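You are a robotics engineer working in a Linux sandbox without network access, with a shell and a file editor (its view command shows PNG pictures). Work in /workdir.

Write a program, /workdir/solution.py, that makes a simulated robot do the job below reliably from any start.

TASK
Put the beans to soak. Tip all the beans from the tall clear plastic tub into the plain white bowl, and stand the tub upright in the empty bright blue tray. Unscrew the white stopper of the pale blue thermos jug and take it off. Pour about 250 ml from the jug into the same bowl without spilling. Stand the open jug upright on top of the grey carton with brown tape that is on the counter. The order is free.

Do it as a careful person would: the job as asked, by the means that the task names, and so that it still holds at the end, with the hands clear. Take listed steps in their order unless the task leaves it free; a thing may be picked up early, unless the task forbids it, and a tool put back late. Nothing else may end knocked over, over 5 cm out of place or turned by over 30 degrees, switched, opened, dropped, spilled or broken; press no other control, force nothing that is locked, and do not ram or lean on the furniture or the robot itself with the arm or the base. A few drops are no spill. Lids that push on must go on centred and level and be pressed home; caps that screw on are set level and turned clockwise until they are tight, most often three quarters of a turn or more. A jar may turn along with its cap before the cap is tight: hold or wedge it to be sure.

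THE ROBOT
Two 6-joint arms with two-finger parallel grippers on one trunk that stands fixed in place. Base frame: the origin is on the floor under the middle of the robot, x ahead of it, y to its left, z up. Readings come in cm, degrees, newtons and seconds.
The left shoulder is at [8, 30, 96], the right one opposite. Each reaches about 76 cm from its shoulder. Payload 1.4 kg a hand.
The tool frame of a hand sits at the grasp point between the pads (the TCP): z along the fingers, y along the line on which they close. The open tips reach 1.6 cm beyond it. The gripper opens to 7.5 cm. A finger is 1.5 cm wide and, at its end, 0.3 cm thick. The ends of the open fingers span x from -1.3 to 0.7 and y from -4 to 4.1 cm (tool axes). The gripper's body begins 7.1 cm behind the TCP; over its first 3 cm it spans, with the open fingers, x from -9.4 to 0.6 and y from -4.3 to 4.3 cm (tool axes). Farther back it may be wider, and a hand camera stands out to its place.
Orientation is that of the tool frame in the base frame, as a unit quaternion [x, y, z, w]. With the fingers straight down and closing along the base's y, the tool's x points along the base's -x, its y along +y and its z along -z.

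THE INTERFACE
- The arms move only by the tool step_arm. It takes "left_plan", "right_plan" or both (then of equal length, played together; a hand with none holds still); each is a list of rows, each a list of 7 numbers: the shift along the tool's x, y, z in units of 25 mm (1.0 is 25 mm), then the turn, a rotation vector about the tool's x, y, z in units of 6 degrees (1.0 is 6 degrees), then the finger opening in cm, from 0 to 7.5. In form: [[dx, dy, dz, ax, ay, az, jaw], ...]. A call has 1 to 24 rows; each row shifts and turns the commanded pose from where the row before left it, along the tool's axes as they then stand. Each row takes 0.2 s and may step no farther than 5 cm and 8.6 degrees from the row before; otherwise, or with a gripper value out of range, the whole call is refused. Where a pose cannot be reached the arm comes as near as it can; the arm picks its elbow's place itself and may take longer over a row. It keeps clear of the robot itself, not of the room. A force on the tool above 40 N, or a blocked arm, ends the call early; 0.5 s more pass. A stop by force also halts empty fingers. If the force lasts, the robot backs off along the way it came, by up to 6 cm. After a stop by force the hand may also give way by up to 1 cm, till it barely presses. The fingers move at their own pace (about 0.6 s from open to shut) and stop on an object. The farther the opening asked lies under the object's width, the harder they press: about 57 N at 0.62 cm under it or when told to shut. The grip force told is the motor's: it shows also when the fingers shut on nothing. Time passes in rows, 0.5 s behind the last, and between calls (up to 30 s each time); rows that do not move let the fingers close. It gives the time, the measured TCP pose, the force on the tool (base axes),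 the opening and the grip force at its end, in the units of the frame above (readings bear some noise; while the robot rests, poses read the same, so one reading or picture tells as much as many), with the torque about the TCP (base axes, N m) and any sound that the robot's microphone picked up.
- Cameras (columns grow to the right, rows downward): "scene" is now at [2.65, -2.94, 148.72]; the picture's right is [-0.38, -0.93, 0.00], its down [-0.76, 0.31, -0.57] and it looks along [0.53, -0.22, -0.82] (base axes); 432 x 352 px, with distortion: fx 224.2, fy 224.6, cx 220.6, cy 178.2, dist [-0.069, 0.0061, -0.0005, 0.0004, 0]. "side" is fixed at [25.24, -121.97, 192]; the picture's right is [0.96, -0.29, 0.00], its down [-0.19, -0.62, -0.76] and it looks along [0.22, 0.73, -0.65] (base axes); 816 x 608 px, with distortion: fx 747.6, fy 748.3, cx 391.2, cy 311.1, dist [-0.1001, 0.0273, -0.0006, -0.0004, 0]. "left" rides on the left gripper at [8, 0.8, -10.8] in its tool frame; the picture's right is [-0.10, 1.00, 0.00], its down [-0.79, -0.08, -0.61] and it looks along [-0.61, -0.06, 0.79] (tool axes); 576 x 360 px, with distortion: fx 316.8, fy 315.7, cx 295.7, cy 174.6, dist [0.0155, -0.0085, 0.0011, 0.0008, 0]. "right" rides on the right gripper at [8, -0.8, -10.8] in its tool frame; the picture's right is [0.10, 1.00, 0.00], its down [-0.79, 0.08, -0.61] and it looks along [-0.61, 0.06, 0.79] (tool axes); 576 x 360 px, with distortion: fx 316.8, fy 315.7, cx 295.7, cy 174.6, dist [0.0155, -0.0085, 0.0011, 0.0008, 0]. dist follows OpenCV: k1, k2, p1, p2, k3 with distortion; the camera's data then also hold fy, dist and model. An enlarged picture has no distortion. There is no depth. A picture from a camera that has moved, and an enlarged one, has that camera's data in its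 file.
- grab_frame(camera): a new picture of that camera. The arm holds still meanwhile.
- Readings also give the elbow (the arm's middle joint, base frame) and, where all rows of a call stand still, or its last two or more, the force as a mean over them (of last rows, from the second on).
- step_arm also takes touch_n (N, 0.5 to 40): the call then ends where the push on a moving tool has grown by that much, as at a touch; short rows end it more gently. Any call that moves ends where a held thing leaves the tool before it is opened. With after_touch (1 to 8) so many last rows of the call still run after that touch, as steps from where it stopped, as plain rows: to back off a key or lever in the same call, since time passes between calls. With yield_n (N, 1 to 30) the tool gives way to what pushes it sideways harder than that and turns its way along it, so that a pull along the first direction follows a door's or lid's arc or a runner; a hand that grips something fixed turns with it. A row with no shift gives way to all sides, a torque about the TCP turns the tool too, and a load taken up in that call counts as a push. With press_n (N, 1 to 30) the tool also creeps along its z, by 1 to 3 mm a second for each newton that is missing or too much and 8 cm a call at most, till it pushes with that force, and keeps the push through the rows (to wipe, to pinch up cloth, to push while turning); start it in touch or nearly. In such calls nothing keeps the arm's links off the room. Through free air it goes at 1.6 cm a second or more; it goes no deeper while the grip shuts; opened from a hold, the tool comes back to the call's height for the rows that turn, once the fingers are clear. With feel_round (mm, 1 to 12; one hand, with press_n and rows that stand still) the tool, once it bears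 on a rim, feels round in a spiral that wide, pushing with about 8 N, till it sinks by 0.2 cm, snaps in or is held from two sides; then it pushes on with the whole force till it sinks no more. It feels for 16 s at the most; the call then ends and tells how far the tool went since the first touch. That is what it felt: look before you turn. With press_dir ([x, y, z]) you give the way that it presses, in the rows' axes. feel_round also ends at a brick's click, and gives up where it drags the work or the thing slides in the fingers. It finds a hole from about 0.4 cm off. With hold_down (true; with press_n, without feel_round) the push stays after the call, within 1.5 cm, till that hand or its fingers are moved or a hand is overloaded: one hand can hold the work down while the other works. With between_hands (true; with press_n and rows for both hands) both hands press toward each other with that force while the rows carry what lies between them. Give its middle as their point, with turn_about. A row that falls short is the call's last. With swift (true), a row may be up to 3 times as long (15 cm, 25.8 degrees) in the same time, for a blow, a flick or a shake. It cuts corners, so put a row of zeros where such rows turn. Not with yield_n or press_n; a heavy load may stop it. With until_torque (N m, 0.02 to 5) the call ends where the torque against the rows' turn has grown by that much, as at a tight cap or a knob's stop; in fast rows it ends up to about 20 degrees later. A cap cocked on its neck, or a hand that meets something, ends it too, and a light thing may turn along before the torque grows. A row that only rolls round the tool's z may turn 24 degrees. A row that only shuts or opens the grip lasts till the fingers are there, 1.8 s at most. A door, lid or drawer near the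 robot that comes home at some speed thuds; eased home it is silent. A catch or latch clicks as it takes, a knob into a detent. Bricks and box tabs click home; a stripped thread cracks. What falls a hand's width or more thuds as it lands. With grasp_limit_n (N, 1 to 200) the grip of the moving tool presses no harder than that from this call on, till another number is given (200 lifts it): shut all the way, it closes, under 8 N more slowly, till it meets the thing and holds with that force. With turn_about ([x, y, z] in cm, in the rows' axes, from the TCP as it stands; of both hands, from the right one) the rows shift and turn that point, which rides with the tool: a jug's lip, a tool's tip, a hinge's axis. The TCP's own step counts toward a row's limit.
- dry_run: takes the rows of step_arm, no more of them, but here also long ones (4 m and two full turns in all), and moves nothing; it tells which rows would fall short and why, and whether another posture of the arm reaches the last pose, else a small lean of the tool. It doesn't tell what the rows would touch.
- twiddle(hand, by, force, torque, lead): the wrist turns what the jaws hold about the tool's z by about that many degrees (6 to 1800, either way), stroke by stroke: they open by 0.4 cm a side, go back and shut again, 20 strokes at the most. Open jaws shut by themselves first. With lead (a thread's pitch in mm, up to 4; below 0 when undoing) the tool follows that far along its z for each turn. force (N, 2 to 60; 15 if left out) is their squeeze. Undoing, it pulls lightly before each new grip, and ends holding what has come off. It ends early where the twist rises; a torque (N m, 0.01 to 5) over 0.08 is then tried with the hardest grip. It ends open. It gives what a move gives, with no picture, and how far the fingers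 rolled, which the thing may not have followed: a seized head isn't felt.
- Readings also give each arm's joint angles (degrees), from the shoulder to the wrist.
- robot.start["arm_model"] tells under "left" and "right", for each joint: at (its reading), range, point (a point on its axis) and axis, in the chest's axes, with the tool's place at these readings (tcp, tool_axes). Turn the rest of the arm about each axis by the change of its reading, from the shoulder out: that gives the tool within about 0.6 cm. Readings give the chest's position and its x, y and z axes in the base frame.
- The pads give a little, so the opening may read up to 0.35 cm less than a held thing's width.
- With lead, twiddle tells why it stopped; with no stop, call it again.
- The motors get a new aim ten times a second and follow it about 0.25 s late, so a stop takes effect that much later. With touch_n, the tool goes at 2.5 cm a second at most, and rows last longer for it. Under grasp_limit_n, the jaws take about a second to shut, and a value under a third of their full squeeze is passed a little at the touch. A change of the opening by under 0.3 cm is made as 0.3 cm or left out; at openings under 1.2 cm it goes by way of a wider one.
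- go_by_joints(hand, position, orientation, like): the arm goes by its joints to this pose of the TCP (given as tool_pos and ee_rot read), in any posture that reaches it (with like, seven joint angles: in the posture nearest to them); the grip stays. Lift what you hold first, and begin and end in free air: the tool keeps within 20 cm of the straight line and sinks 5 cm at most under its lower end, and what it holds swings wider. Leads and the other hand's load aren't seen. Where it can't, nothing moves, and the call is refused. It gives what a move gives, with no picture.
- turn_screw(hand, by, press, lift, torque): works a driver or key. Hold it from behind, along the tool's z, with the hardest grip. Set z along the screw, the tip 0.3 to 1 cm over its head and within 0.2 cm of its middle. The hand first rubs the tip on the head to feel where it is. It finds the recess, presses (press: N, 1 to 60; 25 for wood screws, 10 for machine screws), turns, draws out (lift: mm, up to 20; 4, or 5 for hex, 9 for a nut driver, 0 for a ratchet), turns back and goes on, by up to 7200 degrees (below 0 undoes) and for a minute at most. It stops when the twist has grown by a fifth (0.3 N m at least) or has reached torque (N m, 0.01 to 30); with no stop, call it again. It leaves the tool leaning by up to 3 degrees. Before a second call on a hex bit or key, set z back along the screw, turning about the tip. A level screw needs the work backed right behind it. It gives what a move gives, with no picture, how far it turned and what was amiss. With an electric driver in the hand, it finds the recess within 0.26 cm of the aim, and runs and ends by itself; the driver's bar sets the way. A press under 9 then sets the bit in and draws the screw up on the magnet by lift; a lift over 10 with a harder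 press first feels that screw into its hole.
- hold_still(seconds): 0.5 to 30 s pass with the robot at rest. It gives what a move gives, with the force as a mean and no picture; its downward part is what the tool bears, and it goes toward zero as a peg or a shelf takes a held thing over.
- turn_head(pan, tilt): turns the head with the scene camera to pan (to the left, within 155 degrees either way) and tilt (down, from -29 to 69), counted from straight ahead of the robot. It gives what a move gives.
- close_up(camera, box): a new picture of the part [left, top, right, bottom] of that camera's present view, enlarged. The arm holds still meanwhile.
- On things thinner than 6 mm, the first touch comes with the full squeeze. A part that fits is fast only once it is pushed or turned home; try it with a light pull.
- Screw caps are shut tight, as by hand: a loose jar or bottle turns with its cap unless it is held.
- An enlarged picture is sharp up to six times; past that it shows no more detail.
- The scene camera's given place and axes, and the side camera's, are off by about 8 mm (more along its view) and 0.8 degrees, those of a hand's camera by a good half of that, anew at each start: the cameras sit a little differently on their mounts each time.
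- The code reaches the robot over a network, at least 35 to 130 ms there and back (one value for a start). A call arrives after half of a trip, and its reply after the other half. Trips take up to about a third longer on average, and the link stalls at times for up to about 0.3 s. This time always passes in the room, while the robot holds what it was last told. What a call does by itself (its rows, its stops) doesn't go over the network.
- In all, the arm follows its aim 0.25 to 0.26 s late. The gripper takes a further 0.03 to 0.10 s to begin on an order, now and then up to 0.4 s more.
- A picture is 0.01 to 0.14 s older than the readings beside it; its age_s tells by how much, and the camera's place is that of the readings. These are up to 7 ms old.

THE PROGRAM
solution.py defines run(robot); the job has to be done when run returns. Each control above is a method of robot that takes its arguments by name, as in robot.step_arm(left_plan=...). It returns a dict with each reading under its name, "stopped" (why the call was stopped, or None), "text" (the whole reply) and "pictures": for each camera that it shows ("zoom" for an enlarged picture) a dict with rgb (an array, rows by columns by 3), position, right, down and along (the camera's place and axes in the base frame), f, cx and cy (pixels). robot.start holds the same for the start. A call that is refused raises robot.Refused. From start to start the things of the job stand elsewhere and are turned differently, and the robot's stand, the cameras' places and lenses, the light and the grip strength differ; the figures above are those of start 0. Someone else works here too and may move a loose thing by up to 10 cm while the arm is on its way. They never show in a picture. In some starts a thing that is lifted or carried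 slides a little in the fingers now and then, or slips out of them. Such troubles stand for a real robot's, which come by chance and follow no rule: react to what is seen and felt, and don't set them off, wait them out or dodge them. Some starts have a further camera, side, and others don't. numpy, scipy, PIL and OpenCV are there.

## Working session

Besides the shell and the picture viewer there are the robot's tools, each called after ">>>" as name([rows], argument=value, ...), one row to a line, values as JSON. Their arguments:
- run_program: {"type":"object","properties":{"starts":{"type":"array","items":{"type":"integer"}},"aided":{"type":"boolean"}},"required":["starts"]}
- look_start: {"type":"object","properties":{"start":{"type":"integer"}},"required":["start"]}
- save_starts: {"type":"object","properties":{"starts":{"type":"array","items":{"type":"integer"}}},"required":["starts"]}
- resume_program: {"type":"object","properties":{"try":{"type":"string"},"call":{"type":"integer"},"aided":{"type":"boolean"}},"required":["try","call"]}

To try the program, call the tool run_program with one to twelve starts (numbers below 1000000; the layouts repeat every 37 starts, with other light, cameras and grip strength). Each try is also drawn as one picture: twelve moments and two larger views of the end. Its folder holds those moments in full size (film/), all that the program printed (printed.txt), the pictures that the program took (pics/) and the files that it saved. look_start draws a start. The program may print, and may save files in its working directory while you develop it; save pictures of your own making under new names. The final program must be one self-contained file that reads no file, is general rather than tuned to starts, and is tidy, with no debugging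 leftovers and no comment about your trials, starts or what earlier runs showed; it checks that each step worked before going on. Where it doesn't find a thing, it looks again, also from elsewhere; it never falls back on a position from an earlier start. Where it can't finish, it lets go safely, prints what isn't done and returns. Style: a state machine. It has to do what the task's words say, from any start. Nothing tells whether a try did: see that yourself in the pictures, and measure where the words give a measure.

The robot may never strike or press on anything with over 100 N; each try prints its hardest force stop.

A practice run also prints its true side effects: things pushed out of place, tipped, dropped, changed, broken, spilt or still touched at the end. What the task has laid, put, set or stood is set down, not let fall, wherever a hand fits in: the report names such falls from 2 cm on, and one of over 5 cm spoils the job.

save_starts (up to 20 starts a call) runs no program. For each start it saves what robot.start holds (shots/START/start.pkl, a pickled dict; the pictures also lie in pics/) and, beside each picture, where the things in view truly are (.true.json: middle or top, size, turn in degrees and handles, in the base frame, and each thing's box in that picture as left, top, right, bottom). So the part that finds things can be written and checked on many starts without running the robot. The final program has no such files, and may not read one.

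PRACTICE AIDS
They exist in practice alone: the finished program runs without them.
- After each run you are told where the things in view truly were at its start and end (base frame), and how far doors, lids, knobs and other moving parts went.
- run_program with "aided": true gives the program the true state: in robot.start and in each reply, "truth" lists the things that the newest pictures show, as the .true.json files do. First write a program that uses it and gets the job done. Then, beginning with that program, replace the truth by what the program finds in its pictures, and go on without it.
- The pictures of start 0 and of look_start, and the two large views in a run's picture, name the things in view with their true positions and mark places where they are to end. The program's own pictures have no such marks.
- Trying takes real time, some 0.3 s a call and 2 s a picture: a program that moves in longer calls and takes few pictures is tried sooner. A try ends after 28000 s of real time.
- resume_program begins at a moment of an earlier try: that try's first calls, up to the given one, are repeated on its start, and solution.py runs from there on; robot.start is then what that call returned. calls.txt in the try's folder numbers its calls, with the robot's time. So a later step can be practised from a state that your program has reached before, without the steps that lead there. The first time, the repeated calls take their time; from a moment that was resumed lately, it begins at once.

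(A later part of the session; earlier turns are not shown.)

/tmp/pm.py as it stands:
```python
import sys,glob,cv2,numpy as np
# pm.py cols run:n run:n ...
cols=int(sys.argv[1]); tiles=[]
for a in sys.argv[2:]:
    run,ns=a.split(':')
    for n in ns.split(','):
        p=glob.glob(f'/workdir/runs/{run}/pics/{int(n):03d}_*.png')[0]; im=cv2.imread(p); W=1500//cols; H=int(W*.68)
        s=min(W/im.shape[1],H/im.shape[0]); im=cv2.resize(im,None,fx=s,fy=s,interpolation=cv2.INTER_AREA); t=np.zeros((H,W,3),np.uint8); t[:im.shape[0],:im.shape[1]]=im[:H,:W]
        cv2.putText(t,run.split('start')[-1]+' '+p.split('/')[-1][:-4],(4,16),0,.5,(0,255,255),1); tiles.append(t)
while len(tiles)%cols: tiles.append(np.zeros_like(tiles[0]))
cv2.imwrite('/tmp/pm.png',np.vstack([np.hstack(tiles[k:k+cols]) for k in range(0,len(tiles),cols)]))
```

```bash
cd /workdir; cat src/74_eyes* 
```

```text
def candidates(view, look, places):
    """Poses at the places where the wide picture looks most like the thing, the best first."""
    if look.boxy:
        poses = (shift(places[:, None]) @ spin(Z, np.arange(0.0, 180.0, 10.0))).reshape(-1, 4, 4)
    else:
        poses = shift(places) @ spin(Z, bearing(view.eye - places))
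    scores = np.mean([view.read(likeness(view, colour), view.pixels(carried(poses, points))).mean(-1)
                      for colour, points in look.patches.items()], 0)
    keep = np.argsort(-scores)[:2500]
    poses, scores = poses[keep], scores[keep]
    eye = vector(0.0 if look.boxy else 50.0, 0.0, view.eye[2] - COUNTER)
    scores *= 0.15 + view.match(poses, look.outline(eye), 2.0)
    found = []
    while len(found) < 3 and scores.max() > 0.08:
        found.append(poses[np.argmax(scores)])
        scores[length(origin(poses) - origin(found[-1])) < 8.0] = 0.0
    return found


def evidence(look, eye, match):
    """How much speaks for a match: it counts for more where more of the outline is in sight."""
    return (match - 0.25) * len(look.outline(eye))


def turned_jug(view, look, pose):
    """The jug's pose turned to match its handle; the dark gap in the spout helps where the handle is hidden."""
    turns = np.arange(0.0, 360.0, 3.0)
    poses = pose @ spin(Z, turns)
    eyes = [view.eye_of(p) for p in poses]
    scores = np.array([evidence(look, e, view.match(p[None], look.outline(e), 2.0)[0]) for p, e in zip(poses, eyes)])
    near = abs(wrap(turns - turns[np.argmax(scores)])) < 35.0
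    scores -= 12.0 * np.log(view.brightness(carried(poses, SPOUT_GAP)) + 20.0)
    return poses[near][np.argmax(scores[near])]


def fit_tub(view, pose, spread, doubt):
    """The tub seen from near by, and the match. A wide search would lose its faint rim, so it goes height by height."""
    spread = np.minimum(spread, (np.inf, np.inf, 0.9, np.inf, np.inf, 0.0))
    fits = [view.fit(tub_outline, pose @ shift(rise * Z), spread, BY_SIDES.middle, doubt, unseen=0.3)
            for rise in np.arange(-4.5, 3.1, 1.5)]
    return max(fits, key=lambda fit: fit[1] - 0.012 * length(origin(fit[0]) - origin(pose)))


def slipped_jugs(view, arm):
    """Of the poses that the jug can swing to in the grip, those that cover the most pale blue."""
    gripped = inverse(handle_grasp(arm, np.eye(4)))
    nod, swing, slide = grid(np.arange(-75.0, 76.0, 12.5), np.arange(-90.0, 91.0, 18.0), [-3.0, 0.0, 3.0])
    poses = (arm.pose @ about(placed(gripped, BAR), spin(Y, nod)) @ gripped @ about(BAR, spin(Z, swing))
             @ shift(scaled(slide, Z)))
    blue = cv2.resize(likeness(view, "pale blue"), None, fx=0.25, fy=0.25, interpolation=cv2.INTER_AREA)
    shapes = (view.pixels(carried(poses, skin(JUG_PROFILE, 8.0))) / 4).astype(np.int32)
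    masks = (cv2.fillConvexPoly(np.zeros(blue.shape, np.uint8), cv2.convexHull(shape), 1) for shape in shapes)
    scores = np.array([np.sum(np.minimum(blue[mask > 0], 0.4) - 0.15) for mask in masks])
    ends = carried(poses, scaled([0.0, JUG_LIP[2]], Z))
    for _ in range(5):
        best = np.argmax(scores)
        yield poses[best]
        scores[length(ends - ends[best]).max(-1) < 5.0] = -np.inf


class Eyes:
    """Finds things with the head camera, and steers the hands by their own cameras."""

    def __init__(self, robot):
        self.robot = robot
        self.mounts = {camera: np.eye(4) for camera in ("scene", "left", "right")}
        self.wide = View(robot.start["pictures"]["scene"])
        self.floor_plan = None
        self.clutter = []

    # ------------------------------------------------------------ the cameras

    def take(self, camera):
        return View(self.robot.grab_frame(camera=camera)["pictures"][camera], self.mounts[camera])

    def remount(self, camera, view, correction):
        """From now on, move the camera as the correction moves this view."""
        self.mounts[camera] = self.mounts[camera] @ inverse(view.pose) @ correction @ view.pose

    def calibrate(self, arm):
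        """Find how a hand's camera sits on its mount, from the open fingers that it sees at the start."""
        view = View(self.robot.start["pictures"][arm.hand])
        seen, match = view.fit(fingers_outline, arm.pose, (1.2, 1.2, 1.2, 0.0, 0.0, 0.0))
        if match > 0.35:
            self.remount(arm.hand, view, arm.pose @ inverse(seen))

    def level(self, feet):
        """Correct the head camera by the feet of things that all stand on the counter; gives the correction."""
        eye, along = self.wide.eye, self.wide.pose[:3, 2]
        doubt = np.array([0.014, 0.014, 0.9])
        slopes = doubt * vector(feet[:, 1] - eye[1], eye[0] - feet[:, 0], along[2])
        fix = doubt * np.linalg.solve(slopes.T @ slopes + 0.4 ** 2 * np.eye(3), slopes.T @ (COUNTER - feet[:, 2]))
        correction = shift(eye + fix[2] * along) @ twist(np.degrees([fix[0], fix[1], 0.0])) @ shift(-eye)
        self.remount("scene", self.wide, correction)
        return correction

    def glance(self):
        self.wide = self.take("scene")

    def face(self, point):
        way = point - self.wide.eye
        tilt = math.degrees(math.atan2(-way[2], length(way[:2])))
        self.robot.turn_head(pan=float(bearing(way)), tilt=min(tilt, 65.0))
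        self.glance()

    def close_up(self, point, reach):
        """An enlarged picture of what lies within that reach of the point."""
        if not self.wide.shows(point, 0.8 * reach * self.wide.focal[0] / length(point - self.wide.eye)):
            self.face(point)
        rim = point + reach * np.vstack([self.wide.pose[:3, :2].T, -self.wide.pose[:3, :2].T])
        pixels = np.clip(self.wide.pixels(rim), 0, self.wide.size - 1)
        reply = self.robot.close_up(camera="scene", box=[int(v) for v in (*pixels.min(0), *pixels.max(0))])
        return View(reply["pictures"]["zoom"], self.mounts["scene"])

    # ------------------------------------------------------------ finding things

    def inspect(self, look, pose, spread):
        """The pose near the given one at which a close look shows the thing, and the match."""
        return self.close_up(placed(pose, look.middle), look.reach).fit(look.outline, pose, spread, look.middle)

    def scan(self, look, places):
        """The best pose near any of the places, and its match."""
        spread, fits = (4.0, 4.0, 3.0, 2.0, 2.0, 8.0), [(-np.inf, None, 0.0)]
        for pose in candidates(self.wide, look, places):
            view = self.close_up(placed(pose, look.middle), look.reach)
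            if look.outline in JUG_OUTLINES:
                pose = turned_jug(view, look, view.fit(bare_jug_outline, pose, spread, look.middle)[0])
            pose, match = view.fit(look.outline, pose, spread, look.middle)
            fits.append((evidence(look, view.eye_of(pose), match), pose, match))
        return max(fits, key=lambda fit: fit[0])[1:]

    def search(self, look, places):
        """The pose of a thing near one of the places, or None. Looks again with the head turned, if need be."""
        self.glance()
        for aside in (0.0, 35.0, -35.0, None):
            pose, match = self.scan(look, places)
            if match > look.least_match:
                return self.turned_by_spout(pose) if look.outline in JUG_OUTLINES else pose
            if aside is not None:
                self.face(places.mean(0) + aside * Y)
        return None

    def turned_by_spout(self, pose):
        """The jug's pose turned to match its spout, where the handle is behind it."""
        if abs(bearing(self.wide.eye_of(pose))) > 50.0:
            return pose
        view = self.close_up(placed(pose, JUG_MOUTH.middle), JUG_MOUTH.reach)
        turns = np.arange(-120.0, 121.0, 30.0)
        mouths, matches = zip(*(view.fit(mouth_outline, turned, (1.8, 1.8, 1.8, 2.0, 2.0, 18.0), JUG_MOUTH.middle)
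                                for turned in pose @ spin(Z, turns)))
        best = np.argmax(matches - abs(turns) / 2000.0)
        turn = bearing((inverse(pose) @ mouths[best])[:3, 0])
        return pose @ spin(Z, turn) if matches[best] > JUG_MOUTH.least_match else pose

    def track(self, arm):
        """The pose of the jug that the hand holds by its handle, or None."""
        spread = (3.0, 3.0, 3.0, 10.0, 10.0, 6.0)
        pose, match = self.inspect(HELD_JUG, arm.held, spread)
        if match < 0.55:
            view = self.close_up(origin(arm.pose), 26.0)
            for guess in slipped_jugs(view, arm):
                other, score = view.fit(HELD_JUG.outline, guess, spread, HELD_JUG.middle)
                if score - 0.12 > match:
                    pose, match = other, score - 0.12
        turn = bearing(-placed(inverse(pose) @ arm.held, BAR))      # the handle has to be at the fingers
        return pose @ spin(Z, turn - np.clip(turn, -6.0, 6.0)) if match > HELD_JUG.least_match else None

    def standing(self, look, pose, floor=COUNTER):
        """The thing seen at that pose, moved along the line of sight until it stands on the floor."""
        ray = placed(pose, look.middle) - self.wide.eye
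        at = self.wide.eye + ray * (floor + look.middle[2] - self.wide.eye[2]) / ray[2] - look.middle
        return Thing(at, float(bearing(pose[:3, 0])))

    def sight(self, arm, pose, spread, doubt):
        """Where the hand's camera sees the thing that it expects at the pose, or None."""
        view, part = self.take(arm.hand), arm.hold
        view.eye -= arm.bias
        if part is BY_SIDES:
            seen, match = fit_tub(view, pose, spread, doubt)
        else:
            seen, match = view.fit(part.outline, pose, spread, part.middle, doubt)
        return seen if match > part.least_match else None

    # ------------------------------------------------------------ the rest of the counter

    def chart(self, things):
        """Note where the counter is bare or covered only by the known things, and where tall clutter stands."""
        self.face(np.mean([thing.at for thing in things.values()], 0) - 8.0 * X)
        view = self.wide
        mask = (likeness(view, "counter") > 0.1).astype(np.uint8)
        for name, thing in things.items():
            for x, y, low, high, radius, hx, hy, yaw in solids_of(name, thing):
                box = carried(shift((x, y, 0.0)) @ spin(Z, math.degrees(yaw)), corners((2 * hx, 2 * hy, 0.0), 0.0))
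                points = box[:, None] + np.vstack([ring(radius + 1.5, low), ring(radius + 1.5, high)])
                cv2.fillConvexPoly(mask, cv2.convexHull(view.pixels(points.reshape(-1, 3)).astype(np.int32)), 1)
        mask = cv2.medianBlur(mask, 5).astype(np.float32)
        self.floor_plan, self.clutter = (view, mask), []
        for way in np.arange(-75.0, 76.0, 3.0):
            feet = vector(*view.eye[:2], COUNTER) + scaled(np.arange(36.0, 110.0), heading(way))
            hidden = view.read(1.0 - mask, view.pixels(feet[:, None] + scaled(np.arange(12.0), Z))).mean(-1) > 0.9
            hidden &= (feet[:, 0] > COUNTER_EDGE + 10.0) & (feet[:, 0] < 90.0)
            if hidden.any():
                middle = feet[hidden.argmax()] + 9.0 * heading(way)
                self.clutter.append(solid(middle, COUNTER, COUNTER + 22.0, 3.5, (5.5, 0.0), way))

    def bare(self, places, radius):
        view, mask = self.floor_plan
        probes = places[:, None] + np.vstack([ring(radius, 0.0), ring(radius / 2, 0.0, 5)])
        return view.read(mask, view.pixels(probes)).min(-1) > 0.5

    # ------------------------------------------------------------ what is in the vessels

    def is_open(self, jug):
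        """Whether a good part of the jug's mouth is dark, where the stopper would be white."""
        view = self.close_up(jug.at + JUG_MOUTH.middle, 9.0)
        mouth = view.fit(mouth_outline, jug.pose, (3.0, 3.0, 0.0, 0.0, 0.0, 22.0), JUG_MOUTH.middle)[0]
        return np.mean(view.brightness(carried(mouth, disc(1.9, JUG_LIP[2]))[:, None]) < 80.0) > 0.25

    def bowl_view(self, bowl):
        """A close look at the bowl, and where its foot is in that picture."""
        look = LOOKS["bowl"]
        view = self.close_up(bowl.at + 5.0 * Z, 12.0)
        pose, match = view.fit(look.outline, bowl.pose, (2.0, 2.0, 0.0, 0.0, 0.0, 0.0), look.middle)
        if match < 0.35:
            raise Setback("the bowl is not where it was")
        return view, origin(pose)

    def water_in(self, bowl):
        """Millilitres in the bowl, from the height at which its far wall turns darker and bluer."""
        view, foot = self.bowl_view(bowl)
        step = 0.04
        heights = np.arange(BOWL_INSIDE[0][1], 7.5, step)
        radii = radius_at(BOWL_INSIDE, heights)
        ways = heading(bearing(foot - view.eye) + np.arange(-115.0, 116.0, 3.0))
        wall = foot + scaled(radii[:, None], ways) + scaled(heights[:, None], Z)
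        tones = view.read(np.log(cv2.GaussianBlur(view.rgb, (0, 0), 0.8) + 10.0), view.pixels(wall))
        red, _, blue = np.moveaxis(tones[8:] - tones[:-8], -1, 0)
        scores = (np.clip(red / 0.1, -1.0, 1.0) + np.clip((red - blue) / 0.04, -1.0, 1.0)).mean(-1) / 2
        return float(math.pi * step * np.sum(radii[:scores.argmax() + 4] ** 2)) if scores.max() > 0.35 else 0.0

    def beans_in_bowl(self, bowl):
        """Whether a dark heap lies in the white bowl."""
        view, foot = self.bowl_view(bowl)
        floor = view.brightness(foot + disc(4.0, 3.5)[:, None])
        return np.mean(floor < 0.5 * view.brightness(foot + ring(8.3, 7.4, 36))) > 0.15

    def beans_in_tub(self, tub):
        """Whether beans show in the tub, which is held with its mouth towards the head."""
        radius, height = TUB_PROFILE[-1]
        view = self.close_up(placed(tub, height * Z), 9.0)
        mouth, match = view.fit(lambda eye: hoop(radius, height, 0.3), tub, (3.5, 3.5, 3.5, 0.0, 0.0, 0.0), height * Z)
        beans = view.read(likeness(view, "beans"), view.pixels(carried(mouth, disc(radius - 0.8, height)))) > 0.3
        return match > 0.4 and beans.mean() > 0.012
```

```bash
cd /workdir; cat src/72_models*; ls runs/042_start232/pics | head -60; cat runs/042_start232/printed.txt | head -40
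```

```text
FINGER = [(-4.03, 3.75, -3.54), (-1.45, 3.75, 0.42), (-0.3, 3.75, 1.53), (0.71, 3.75, 1.38), (0.71, 4.0, 1.28),
          (0.71, 4.46, -1.32), (0.71, 5.49, -3.74)]
JUG_SHAPE = [(6.5, 1.05), (6.5, 16.7), (5.6, 18.2), (4.7, 18.8), (4.6, 19.5), (3.15, 21.2), (3.15, 24.2)]
KNOB_SHAPE = [(1.6, 24.2), (1.6, 24.6), (1.9, 25.9), (1.3, 26.35)]
OUTER_RIM, INNER_RIM = (3.15, 0.72), (2.62, 0.62)       # the radius, and how far the spout is drawn out
HANDLE = [(-6.5, 0.0, 16.55), (-10.6, 0.0, 16.2), (-11.65, 0.0, 14.8), (-11.65, 0.0, 7.7), (-10.8, 0.0, 6.4),
          (-6.5, 0.0, 4.0)]
SPOUT_GAP = 2.85 * heading(np.arange(-20.0, 21.0, 10.0)) + JUG_LIP[2] * Z


def fingers_outline(eye):
    finger = strokes(FINGER, 0.3)
    return np.concatenate([finger, finger * (1.0, -1.0, 1.0)])


def jug_rim(radius, spout):
    ways = np.arange(-180.0, 181.0, 7.5)
    return scaled(radius + spout * np.cos(np.radians(np.clip(2.0 * ways, -90.0, 90.0))) ** 2, heading(ways))


def neck_outline(eye, spacing):
    (_, low), (_, high) = JUG_SHAPE[-2:]
    rim = jug_rim(*OUTER_RIM)
    turn = wrap(bearing(rim - eye) - bearing(-eye))
    parts = [strokes(rim + z * Z, spacing) for z in (low, high)]
    parts += [strokes([rim[k] + low * Z, rim[k] + high * Z], spacing / 2) for k in (turn.argmin(), turn.argmax())]
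    return np.concatenate(parts)


def mouth_outline(eye):
    rims = [strokes(jug_rim(*rim) + JUG_LIP[2] * Z, 0.25) for rim in (OUTER_RIM, INNER_RIM)]
    return unhidden(np.concatenate(rims), KNOB_SHAPE, eye)


def knob_outline(eye, spacing):
    parts = [flanks(KNOB_SHAPE, eye, spacing / 2), hoop(*KNOB_SHAPE[2], spacing), hoop(*KNOB_SHAPE[3], spacing)]
    return unhidden(np.concatenate(parts + [neck_outline(eye, spacing)]), JUG_SHAPE + KNOB_SHAPE, eye)


def top_outline(eye):
    return np.concatenate([knob_outline(eye, 0.35), unhidden(flanks(JUG_SHAPE[1:-1], eye, 0.5), JUG_SHAPE, eye)])


def handle_outline(eye):
    parts = [tube(HANDLE, HANDLE_RADIUS, eye, 0.4), flanks(JUG_SHAPE[:2], eye, 0.6)]
    return unhidden(np.concatenate(parts), JUG_SHAPE, eye)


def body_outline(eye):
    return unhidden(np.concatenate([flanks(JUG_SHAPE[:-1], eye, 0.8), hoop(*JUG_SHAPE[0], 0.8)]), JUG_SHAPE, eye)


def bare_jug_outline(eye):
    return np.concatenate([body_outline(eye), knob_outline(eye, 0.8)])


def loop_outline(eye):
    return unhidden(tube(HANDLE, HANDLE_RADIUS, eye, 0.8), JUG_SHAPE, eye)


def jug_outline(eye):
    return np.concatenate([bare_jug_outline(eye), loop_outline(eye)])


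def held_jug_outline(eye):
    top = np.concatenate([neck_outline(eye, 0.5), strokes(jug_rim(*INNER_RIM) + JUG_LIP[2] * Z, 0.5)])
    return np.concatenate([body_outline(eye), unhidden(top, JUG_SHAPE, eye)])


def open_jug_outline(eye):
    return np.concatenate([held_jug_outline(eye), loop_outline(eye)])


def tub_outline(eye):
    ends = np.concatenate([hoop(*TUB_PROFILE[0], 0.6), hoop(*TUB_PROFILE[-1], 0.3)])
    return np.concatenate([flanks(TUB_PROFILE, eye, 0.4), unhidden(ends, TUB_PROFILE, eye)])


def tub_top_outline(eye):
    upper = [(radius_at(TUB_PROFILE, 5.0), 5.0), TUB_PROFILE[-1]]
    return np.concatenate([flanks(upper, eye, 0.4), hoop(*TUB_PROFILE[-1], 0.5)])


def bowl_outline(eye):
    return hoop(BOWL_RADIUS, BOWL_HEIGHT, 0.6)


def corners(size, height):
    return vector([1.0, -1.0, -1.0, 1.0, 1.0], [1.0, 1.0, -1.0, -1.0, 1.0], 0.0) * size / 2 + height * Z


def carton_outline(eye):
    top, foot = corners(CARTON_SIZE, CARTON_SIZE[2]), corners(CARTON_SIZE, 0.0)
    lines = [top] + [[top[0] * (1, 0, 1) + side * TAPE_WIDTH * Y, top[1] * (1, 0, 1) + side * TAPE_WIDTH * Y]
                     for side in (-0.5, 0.5)]
    for k in range(4):
        middle = (foot[k] + foot[k + 1]) / 2
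        if dot(eye - middle, middle) > 0:
            lines.append([top[k], foot[k], foot[k + 1], top[k + 1]])
    return np.concatenate([strokes(line, 1.2) for line in lines])


def tray_outline(eye):
    rims = [corners(np.add(TRAY_SIZE, grown), height) for grown, height in ((0.3, 7.1), (-2.1, 7.4))]
    return np.concatenate([strokes([0.9 * a + 0.1 * b, 0.1 * a + 0.9 * b], 1.0)
                           for rim in rims for a, b in zip(rim, rim[1:])])


@dataclass
class Part:
    """An outline to be fitted, the point that it is turned about, and the least match that counts."""
    outline: callable
    middle: np.ndarray
    least_match: float


@dataclass
class Look(Part):
    """How a whole thing looks: its size, and where it has which colour (a round thing with x towards the eye)."""
    reach: float
    patches: dict = None
    boxy: bool = False


@dataclass
class Hold(Part):
    """A part that a hand takes, and how."""
    thing: str
    jaw: float          # the opening on the way in
    slack: float        # how near the grasp the hand has to come
    openings: tuple     # those of a good grip
    way_out: tuple      # steps back and up
    squeeze: float = FULL_SQUEEZE


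BY_KNOB = Hold(top_outline, 24.0 * Z, 0.27, "jug", WIDE_JAW, 0.5, (2.7, 4.5), ((2.5, 0.5), (5.0, 3.0)))
BY_HANDLE = Hold(handle_outline, np.array(BAR) + Z, 0.3, "jug", HANDLE_JAW, 1.0, (1.0, 2.4), ((4.5, 0.0), (9.0, 1.0)))
BY_SIDES = Hold(tub_outline, 5.5 * Z, 0.38, "tub", WIDE_JAW, 0.45, (5.2, 7.7), ((3.5, 1.0), (5.0, 8.0)), 45.0)
LOOKS = {
    "jug": Look(jug_outline, 13.0 * Z, 0.4, 19.0,
                {"pale blue": vector(*grid([5.0], [-4.0, 0.0, 4.0], [4.0, 9.0, 14.0, 18.0]))}),
    "bowl": Look(bowl_outline, BOWL_HEIGHT * Z, 0.6, 14.0, {"white": ring(7.8, BOWL_HEIGHT)}),
    "tray": Look(tray_outline, 7.0 * Z, 0.6, 24.0,
                 {"bright blue": vector(*grid([-10.0, 0.0, 10.0], [-14.0, -5.0, 5.0, 14.0], [7.5]))}, True),
    "carton": Look(carton_outline, 8.0 * Z, 0.42, 20.0,
                   {"tape": vector(np.linspace(-11.0, 11.0, 9), 0.0, 9.0),
                    "light grey": vector(*grid([-10.0, -6.0, 6.0, 10.0], [-5.0, 5.0], [9.0]))}, True),
    "tub": Look(tub_outline, 5.5 * Z, 0.55, 11.0, {"milky": vector(*grid([2.5], [-1.7, 0.0, 1.7], [2.0, 6.0, 10.0]))}),
}
OPEN_JUG = replace(LOOKS["jug"], outline=open_jug_outline)
HELD_JUG = replace(LOOKS["jug"], outline=held_jug_outline, least_match=0.36)
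JUG_OUTLINES = (jug_outline, open_jug_outline)
JUG_MOUTH = Look(mouth_outline, JUG_LIP[2] * Z, 0.6, 7.0)
TUB_TOP = Look(tub_top_outline, 8.0 * Z, 0.62, 14.0)

# log(blue / red), log(green / red) and log(brightness), and how far each may be off
COLOURS = {
    "pale blue": ((0.16, 0.13, 5.1), (0.1, 0.09, 0.5)),
    "white": ((0.0, 0.0, 5.5), (0.09, 0.08, 0.25)),
    "bright blue": ((0.78, 0.49, 5.0), (0.25, 0.18, 0.6)),
    "tape": ((-0.75, -0.19, 4.9), (0.22, 0.1, 0.4)),
    "light grey": ((0.02, 0.03, 5.35), (0.09, 0.08, 0.35)),
    "milky": ((-0.05, -0.04, 4.85), (0.12, 0.1, 0.3)),
    "beans": ((-0.75, -0.7, 3.8), (0.25, 0.25, 0.5)),
    "counter": ((-0.43, -0.41, 4.5), (0.2, 0.18, 0.7)),
}


def likeness(view, colour):
    """How much each pixel is like the colour, from 0 to 1."""
    red, green, blue = np.moveaxis(np.log(cv2.GaussianBlur(view.rgb, (0, 0), 0.8) + 5.0), -1, 0)
    tones = np.dstack([blue - red, green - red, (red + green + blue) / 3.0])
    middle, spread = COLOURS[colour]
    return np.exp(-0.5 * length((tones - middle) / spread) ** 2).astype(np.float32)


000_left.json
000_left.png
000_right.json
000_right.png
000_scene.json
000_scene.png
000_side.json
000_side.png
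007_scene.json
007_scene.png
008_zoom.json
008_zoom.png
009_zoom.json
009_zoom.png
010_zoom.json
010_zoom.png
013_scene.json
013_scene.png
014_zoom.json
014_zoom.png
015_zoom.json
015_zoom.png
016_zoom.json
016_zoom.png
019_scene.json
019_scene.png
020_zoom.json
020_zoom.png
021_zoom.json
021_zoom.png
022_zoom.json
022_zoom.png
025_scene.json
025_scene.png
026_zoom.json
026_zoom.png
027_zoom.json
027_zoom.png
028_zoom.json
028_zoom.png
032_scene.json
032_scene.png
033_zoom.json
033_zoom.png
034_zoom.json
034_zoom.png
035_zoom.json
035_zoom.png
038_scene.json
038_scene.png
039_zoom.json
039_zoom.png
040_zoom.json
040_zoom.png
041_zoom.json
041_zoom.png
042_scene.json
042_scene.png
043_zoom.json
043_zoom.png
survey: the jug is not to be seen
turn_jug: found no way to turn the jug's handle towards a hand
hold_jug: the right hand does not see the jug
hold_jug: no clear way for the right arm
hold_jug: no clear way for the right arm
hold_jug: no clear way for the right arm
hold_jug: no clear way for the right arm
hold_jug: no clear way for the right arm
Not done: the bowl does not hold the water
Not done: the jug does not stand on the carton
```

```bash
cd /workdir; cat src/80_job* | head -420
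```

```text
# ---------------------------------------------------------------- the job

PLACES = vector(*grid(np.arange(COUNTER_EDGE + 2.0, 101.0, 1.5), np.arange(-90.0, 75.0, 1.5), [COUNTER]))
STEPS = {"stopper": "the stopper is not off the jug", "water": "the bowl does not hold the water",
         "jug": "the jug does not stand on the carton", "beans": "the beans are not all in the bowl",
         "tub": "the tub does not stand in the tray"}
MOST_SETBACKS = 7           # for each errand: the survey, the jug and the tub
CHANGE_COST = 1.5           # that of passing the jug to the other hand
HINGE_SQUEEZE = 8.0         # so light that the jug's handle can turn between the fingers
AFTERFLOW_ML = 25.0         # what still runs while the jug is tilted back
THREAD_TURN = 400.0         # the stopper stays in its thread for at least this turn


class Job:
    """The state machine. Each state does one step, checks it, and returns the next state."""

    def __init__(self, robot):
        self.robot = robot
        self.arms = Arm(robot, "left"), Arm(robot, "right")
        self.holder = self.turner = self.tipper = None
        self.eyes = Eyes(robot)
        self.things = {}
        self.done = dict.fromkeys(STEPS, False)
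        self.errand, self.failed = "survey", None
        self.setbacks, self.visits = Counter(), Counter()
        self.unscrewed = 0.0

    def run(self):
        state = self.unfold
        while state:
            self.visits[state] += 1
            try:
                state = state()
            except (Setback, self.robot.Refused) as setback:
                print(f"{state.__name__}: {setback}")
                self.failed = state
                self.setbacks.update((self.errand, state))
                state = self.recover if self.setbacks[self.errand] <= MOST_SETBACKS + 3 else None
        for step, complaint in STEPS.items():
            if not self.done[step]:
                print("Not done:", complaint)

    # ------------------------------------------------------------ keeping track of the things

    def look_of(self, name):
        return OPEN_JUG if name == "jug" and self.done["stopper"] else LOOKS[name]

    def solids(self, arm, *skip):
        """What the arm has to keep clear of: the things but those named, the clutter, and the other arm."""
        found = [s for name, thing in self.things.items() if name not in skip for s in solids_of(name, thing)]
        for other in self.arms:
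            if other is not arm and not other.parked:
                found += other.as_solids(other.pose, other.opening)
        return found + self.eyes.clutter

    def round_about(self, name):
        at = self.things[name].at
        return at + vector(*grid(*[np.arange(-13.5, 13.6, 1.5)] * 2, [0.0]))

    def seek(self, name, places):
        pose = self.eyes.search(self.look_of(name), places)
        if pose is None:
            raise Setback(f"the {name} is not to be seen")
        return pose

    def locate(self, name):
        """Find a thing in plain view anew, round the place where it was."""
        pose = self.seek(name, self.round_about(name))
        self.things[name] = self.eyes.standing(self.look_of(name), pose, self.things[name].at[2])
        return self.things[name]

    def refresh(self, name):
        """Look whether a thing, which may be partly hidden, has been moved; if so, note its new place."""
        look, old = self.look_of(name), self.things[name]
        staying = self.eyes.inspect(look, old.pose, (1.2, 1.2, 1.0, 2.0, 2.0, 3.0))[1]
        if staying > 0.75:
            return False
        self.eyes.glance()
        pose, match = self.eyes.scan(look, self.round_about(name))
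        moved = match > max(staying + 0.13, look.least_match) and abs(origin(pose)[2] - old.at[2]) < 4.5
        if moved:
            self.things[name] = self.eyes.standing(look, pose, old.at[2])
        return moved

    def confirm(self, name):
        if self.refresh(name):
            raise Setback(f"the {name} has been moved")

    def watch(self, arm):
        """Look at the jug in the hand. A small offset of its handle is the arm's error; the rest has slipped."""
        seen = self.eyes.track(arm)
        if seen is not None:
            offset = placed(seen, BAR) - placed(arm.held, BAR)
            arm.correct(offset / max(length(offset) / 2.0, 1.0))
            arm.load.pose = inverse(arm.pose) @ seen
        return seen is not None

    def check_jug(self, arm):
        if not self.watch(arm):
            raise Setback("the jug is not to be seen in the hand")
        arm.check_grip()

    def jug_costs(self, arm):
        """How ill the hand, with a good grip, would pour and would stand the jug on the carton."""
        load = jug_load(np.eye(4), handle_grasp(arm, np.eye(4)))
        solids = [s for name, thing in self.things.items() if name != "jug" for s in solids_of(name, thing)]
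        lighter = replace(load, weight=JUG_WEIGHT - WANTED_ML / 100.0)
        return (pour_options(arm, load, self.things["bowl"], solids + self.eyes.clutter, self.eyes.wide.eye)[1].min(),
                carton_options(arm, lighter, self.things["carton"], solids + self.eyes.clutter)[1].min())

    def tub_in_tray(self):
        pose, match = self.eyes.inspect(TUB_TOP, self.things["tub"].pose, (4.0, 4.0, 2.0, 3.0, 3.0, 0.0))
        foot = self.eyes.standing(TUB_TOP, pose).at
        return match > TUB_TOP.least_match and within(self.things["tray"], TRAY_FLOOR, foot)

    def regauge(self, arm):
        """Note how the tub now sits in the fingers, as the hand's camera sees it."""
        arm.check_grip()
        seen = self.eyes.sight(arm, arm.held, (1.6, 1.2, 1.2, 4.0, 7.0, 0.0), 0.035)
        if seen is not None:
            arm.load.pose = inverse(arm.pose) @ seen

    # ------------------------------------------------------------ shared moves

    def steer(self, arm, grasp, reach):
        """Correct the arm by what its own camera sees. Gives the grasp, rolled to fit where the fit is tight."""
        pose, middle = self.things[arm.hold.thing].pose, arm.hold.middle
        seen = self.eyes.sight(arm, pose, (reach,) * 3 + (8.0, 8.0, 6.0), [0.013 * reach ** 2] * 3 + [0.03] * 3)
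        if seen is None:
            raise Setback(f"the {arm.hand} hand does not see the {arm.hold.thing}")
        arm.correct(placed(pose, middle) - placed(seen, middle))
        ahead = heading(yaw_of(grasp))
        roll = 0.0 if arm.hold is BY_KNOB else dot(rotvec(seen @ inverse(pose)), ahead)
        return about(origin(grasp), spin(ahead, np.clip(roll, -7.0, 7.0))) @ grasp

    def close_in(self, arm, grasp):
        """Bring the open hand the last bit to the grasp. A thing that keeps receding is being pushed."""
        arm.settle(0.4, 2)
        arm.glide(self.steer(arm, grasp, 2.5), 1.2)
        bias = arm.bias
        for attempt in range(4):
            arm.settle()
            goal = self.steer(arm, grasp, 1.5)
            if length(origin(arm.pose) - origin(goal)) < arm.hold.slack * (1.0 + attempt / 3.0):
                return
            if length(arm.bias - bias) > 2.5:
                break
            arm.hop(goal)
        raise Setback(f"the {arm.hand} hand does not get round the {arm.hold.thing}")

    def reach_for(self, arm, hold, grasp):
        arm.jaw = hold.jaw
        arm.travel(backed(grasp, *STAND_OFF), self.solids(arm))
        if not any(other.hold for other in self.arms):
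            self.confirm(hold.thing)
        arm.hold = hold
        arm.settle(0.4, 2)
        arm.glide(backed(self.steer(arm, grasp, 3.0), 5.5), 1.2)
        arm.correct(0.4 * arm.bias)                     # a look from afar is not wholly trusted
        self.close_in(arm, grasp)

    def pinch_knob(self, arm):
        """Shut the hand on the knob. A narrow grip has only its top, a wide one has the jug's neck."""
        arm.set_jaw(0.0)
        for _ in range(2):
            if 2 * KNOB_RADIUS - 0.25 < arm.opening < BY_KNOB.openings[1]:
                break
            rise = 0.7 if arm.opening > 2 * KNOB_RADIUS else -0.5
            arm.set_jaw(WIDE_JAW)
            arm.hop(shift(rise * Z) @ arm.goal)
            arm.settle(0.25)
            arm.set_jaw(0.0)
        arm.check_grip()
        arm.relax()

    def right_jug(self, arm):
        """Stand the jug on the counter, however it hangs in the hand, where the holder can take it anew."""
        for rise in (5.0, 3.0):
            self.watch(arm)
            goal = plan_righting(arm, self.holder, self.solids(arm), self.eyes.bare)
            arm.travel(shift(rise * Z) @ goal, self.solids(arm))
            arm.weigh()
        arm.land(goal)
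        arm.set_jaw(0.0, HINGE_SQUEEZE)
        for _ in range(5):
            self.watch(arm)
            if tilt_of(arm.held) < 9.0:
                return
            tools, jugs = swinging_up(arm.pose, arm.held)
            for pose in shift(origin(tools[1:]) - origin(arm.pose)) @ arm.goal:
                arm.glide(pose, 0.8)
            arm.load.pose = inverse(arm.pose) @ jugs[-1]
        arm.relax()
        arm.set_jaw(0.0)
        arm.load.weight = JUG_WEIGHT - WANTED_ML / 100.0
        raise Setback("the jug does not come upright")

    def feels_tub(self, arm):
        """Shut the fingers a little. Open, they are hardly wider than the tub, so it may have come along."""
        arm.set_jaw(6.4, BY_SIDES.squeeze)
        return arm.opening > 6.85

    def shed_tub(self, arm, grasp):
        """Draw the open fingers back off the tub; if it comes along, push it back by their tips."""
        arm.glide(grasp, 1.0)
        for _ in range(3):
            arm.glide(backed(grasp, *BY_SIDES.way_out[0]), 1.0)
            if not self.feels_tub(arm):
                return arm.release()
            arm.glide(backed(grasp, 1.5, 0.3), 1.0)
            arm.release()

    def check_tub_left(self, arm, grasp):
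        if self.feels_tub(arm):
            arm.source = shift(self.things.pop("tub").at) @ spin(Z, yaw_of(grasp))
            arm.hold, arm.load = BY_SIDES, tub_load(arm.source, grasp)
            raise Setback("the tub sticks between the fingers")

    def withdraw(self, arm):
        """Open the hand, note where its load is left, and go home."""
        if arm.load.name:
            at = origin(arm.held)
            on_carton = within(self.things["carton"], CARTON_SIZE, at)
            floor = COUNTER + (CARTON_SIZE[2] if on_carton else 0.0)
            self.things[arm.load.name] = Thing(vector(at[0], at[1], floor), float(bearing(arm.held[:3, 0])))
            arm.load = NO_LOAD
        if arm.hold:
            arm.relax()
            arm.release()
            hold, grasp = arm.hold, arm.goal
            if hold is BY_SIDES:
                grasp = down_the_tub(grasp)
                self.shed_tub(arm, grasp)
            arm.hold = None
            for pose in stations(grasp, *hold.way_out)[1:]:
                arm.glide(pose, 1.0)
            if hold is BY_SIDES:
                self.check_tub_left(arm, grasp)
        if not arm.parked:
            arm.trim = np.zeros(6)
            arm.travel(arm.home, self.solids(arm), risk=10.0)
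            arm.correct(arm.bias)
            arm.hop(arm.home)

    # ------------------------------------------------------------ states: finding out what to do

    def unfold(self):
        for arm in self.arms:
            self.eyes.calibrate(arm)
            arm.unfold()
        return self.survey

    def survey(self):
        """Find all things, and choose the hand that does best with the jug at the bowl and at the carton."""
        poses = {name: self.seek(name, PLACES) for name in LOOKS}
        correction = self.eyes.level(origin(np.stack(list(poses.values()))))
        self.eyes.glance()
        self.things = {name: self.eyes.standing(LOOKS[name], correction @ pose) for name, pose in poses.items()}
        self.eyes.chart(self.things)
        left, right = (to_pour + min(to_place, CHANGE_COST) for to_pour, to_place in map(self.jug_costs, self.arms))
        self.holder, self.turner = self.arms[::1 if left < right + 0.3 else -1]
        return self.choose

    def review(self):
        """With the hands clear, look how everything stands."""
        if self.errand == "jug":
            jug = self.locate("jug")
            self.done["stopper"] = self.done["stopper"] or self.eyes.is_open(jug)
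            self.done["jug"] = jug.at[2] > COUNTER + 1.0 and within(self.things["carton"], CARTON_SIZE, jug.at, 3.0)
        else:
            self.done["tub"] = self.tub_in_tray()
        if not self.done["tub"]:
            for name in ("bowl", "tray", "tub") + (() if self.done["jug"] else ("carton",)):
                self.refresh(name)
        elif self.done["beans"]:
            self.refresh("bowl")
            self.done["beans"] = self.eyes.beans_in_bowl(self.things["bowl"])
        return self.choose

    def choose(self):
        """The water goes first, as it is measured in the empty bowl."""
        for errand, state in (("jug", self.turn_jug), ("tub", self.take_tub)):
            if not self.done[errand] and self.setbacks[errand] < MOST_SETBACKS and self.visits[state] < 12:
                self.errand = errand
                return state
        return None

    def recover(self):
        """Try the step twice more with what is still well in the hand; else let go and take a fresh look."""
        for arm in self.arms:
            arm.feel()
        carrying = any(arm.laden and not arm.askew for arm in self.arms)
        repeatable = (self.stow_stopper, self.pour_water, self.place_jug, self.tip_beans, self.check_beans,
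                      self.place_tub)
        hopeful = self.setbacks[self.failed] % 3 and self.setbacks[self.errand] < MOST_SETBACKS
        return self.failed if carrying and hopeful and self.failed in repeatable else self.let_go

    def let_go(self):
        """Put down what is still in the hands, and clear them away."""
        for arm in sorted(self.arms, key=lambda arm: arm is self.holder):
            if arm.laden and arm.hold is BY_HANDLE:
                self.right_jug(arm)
            elif arm.laden:
                goal = arm.load.tool_at(arm.source)
                arm.travel(shift(2.5 * Z) @ goal, self.solids(arm, "jug"), risk=10.0)
                arm.land(goal)
            self.withdraw(arm)
        if self.setbacks[self.errand] > MOST_SETBACKS:
            return None if self.errand == "survey" else self.choose
        return self.survey if self.errand == "survey" else self.review

    # ------------------------------------------------------------ states: the jug

    def turn_jug(self):
        """Carry the jug by its knob until one hand can take its handle and the other its stopper."""
        arm, jug, solids = self.holder, self.things["jug"], self.solids(self.holder, "jug")
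        if self.done["stopper"] or hold_cost(arm, self.turner, jug.at[None], np.array([jug.yaw]), solids)[0] < 1.2:
            return self.hold_jug
        grasp, path = plan_jug_move(arm, self.turner, jug, solids, self.eyes.bare)
        self.reach_for(arm, BY_KNOB, grasp)
        self.pinch_knob(arm)
        arm.lift(jug_load(jug.pose, arm.pose, 10.0), 2.5)
        arm.weigh()
        for pose in path[1:]:
            arm.check_grip()
            arm.glide(arm.load.tool_at(shift(2.5 * Z) @ pose), 3.0, 6.0)
            arm.source = pose
        arm.land(arm.load.tool_at(path[-1]))
        self.withdraw(arm)
        return self.review

    def hold_jug(self):
        arm = self.holder
        self.reach_for(arm, BY_HANDLE, handle_grasp(arm, self.things["jug"].pose))
        arm.set_jaw(0.0)
        arm.check_grip()
        arm.relax(3)
        return self.lift_jug if self.done["stopper"] else self.unscrew

    def unscrew(self):
        """Turn the stopper stroke by stroke, in the end with a pull, until it comes up."""
        arm, jug = self.turner, self.things["jug"]
        pitch, first, last = plan_strokes(arm, jug.at, self.solids(arm, "jug") + solids_of("jug", jug)[3:])
        start, t = (first + last) / 2, fractions(16)
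        self.reach_for(arm, BY_KNOB, knob_grasp(jug.at, start, pitch))
        for _ in range(round(1100.0 / (last - first))):
            self.pinch_knob(arm)
            self.holder.feel()
            gripped, anchor = arm.pose, placed(inverse(self.holder.pose), origin(arm.pose))
            self.unscrewed += last - start
            pull = 2.5 if self.unscrewed > THREAD_TURN else 0.5
            stroke = about(jug.at, spin(Z, t * (last - start))) @ gripped
            arm.follow(shift(scaled(pull * t, Z)) @ stroke)
            if self.stopper_rise(anchor) > 1.2:
                arm.glide(shift(5.3 * Z) @ stroke[-5], 0.6)
                if self.stopper_rise(anchor) > 2.8 and arm.opening > BY_KNOB.openings[0]:
                    arm.source = shift(jug.at + (KNOB_TOP - STOPPER_HEIGHT) * Z)
                    arm.load = Load("stopper", inverse(gripped) @ arm.source, STOPPER_POINTS)
                    arm.glide(shift(1.5 * Z) @ arm.goal, 0.8)
                    return self.stow_stopper
            arm.glide(stroke[-1], 0.8)                  # a stopper that is loose is set back, not let fall
            start = first
            arm.relax(2)
            arm.set_jaw(WIDE_JAW)
            arm.glide(backed(knob_grasp(jug.at, last, pitch), 3.0, 1.8))
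            arm.follow(backed(knob_grasp(jug.at, last + fractions(12) * (first - last), pitch), 3.0, 1.8))
            arm.glide(backed(knob_grasp(jug.at, first, pitch), 3.0, 0.5))
            self.close_in(arm, knob_grasp(jug.at, first, pitch))
        raise Setback("the stopper does not come loose")

    def stopper_rise(self, anchor):
        """How far the turning hand has risen over the anchor, a point that rides with the holding hand."""
        self.holder.feel()
        return origin(self.turner.pose)[2] - placed(self.holder.pose, anchor)[2]

    def stow_stopper(self):
        arm = self.turner
        arm.check_grip()
        goal = plan_stopper_place(arm, arm.load, self.solids(arm), self.eyes.bare)
        arm.travel(backed(goal, 0.0, 5.0), self.solids(arm))
        arm.check_grip()
        arm.land(goal)
        self.withdraw(arm)
        self.done["stopper"] = self.eyes.is_open(self.things["jug"])
        if not self.done["stopper"]:
            raise Setback("the stopper is still in the jug")
        return self.lift_jug

    def lift_jug(self):
        arm = self.holder
        for name in ("bowl", "carton"):
            self.refresh(name)
        arm.lift(jug_load(self.things.pop("jug").pose, arm.pose, 10.0), 3.0)
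        arm.weigh()
        return self.place_jug if self.done["water"] else self.pour_water

    def pour_water(self):
        arm = self.holder
        self.check_jug(arm)
        self.refresh("bowl")
        bowl = self.things["bowl"]
        paths, costs = pour_options(arm, arm.load, bowl, self.solids(arm), self.eyes.wide.eye)
        if np.isinf(costs).all():
            return self.change_hands
        jugs = paths[np.argmin(costs)] @ arm.load.pose
        arm.travel(arm.load.tool_at(shift(2.0 * Z) @ jugs[0]), self.solids(arm))
        arm.settle(0.5, 2)
        self.check_jug(arm)
        self.confirm("bowl")
        self.meter(arm, bowl, shift(self.eyes.bowl_view(bowl)[1] - bowl.at) @ jugs)
        self.robot.hold_still(seconds=3.0)
        water = self.eyes.water_in(bowl)
        if water < WANTED_ML - AFTERFLOW_ML - 5.0:
            raise Setback(f"only {water:.0f} ml are in the bowl")
        print(f"The bowl holds {water:.0f} ml.")
        self.done["water"] = True
        return self.place_jug

    def meter(self, arm, bowl, jugs):
        """Tilt the jug through its poses, ever more slowly, till what still runs will be enough; then tilt it back."""
```

```bash
cd /workdir; python /tmp/pm.py 4 042_start232:7,8,9,10,13,14,15,16,32,33,34,35,38,39,40,41; head -60 runs/042_start232/calls.txt | cut -c1-150
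```

```text
1 5.6 s step_arm
2 7.6 s step_arm
3 13.2 s step_arm
4 15.3 s step_arm
5 15.4 s grab_frame
6 15.7 s close_up
7 17.1 s close_up
8 18.5 s close_up
9 20.9 s turn_head
10 21.0 s grab_frame
11 21.2 s close_up
12 22.6 s close_up
13 23.9 s close_up
14 26.4 s turn_head
15 26.5 s grab_frame
16 26.7 s close_up
17 27.9 s close_up
18 29.1 s close_up
19 32.2 s turn_head
20 32.3 s grab_frame
21 32.5 s close_up
22 33.9 s close_up
23 35.2 s close_up
24 37.5 s hold_still
25 38.6 s hold_still
26 38.8 s grab_frame
27 39.0 s close_up
28 40.3 s close_up
29 41.6 s close_up
30 44.5 s turn_head
31 44.5 s grab_frame
32 44.8 s close_up
33 46.1 s close_up
34 47.3 s close_up
35 48.6 s grab_frame
36 48.8 s close_up
37 49.0 s grab_frame
38 49.4 s close_up
39 49.9 s close_up
40 50.4 s close_up
41 50.9 s grab_frame
42 51.2 s close_up
43 53.3 s turn_head
44 53.4 s grab_frame
45 53.5 s close_up
46 53.9 s close_up
47 54.3 s grab_frame
48 56.2 s turn_head
49 56.3 s grab_frame
50 56.4 s close_up
51 56.8 s close_up
52 57.1 s close_up
53 58.6 s turn_head
54 58.7 s grab_frame
55 58.9 s close_up
56 59.4 s close_up
57 59.9 s close_up
58 60.3 s grab_frame
59 61.6 s turn_head
60 61.7 s grab_frame
```

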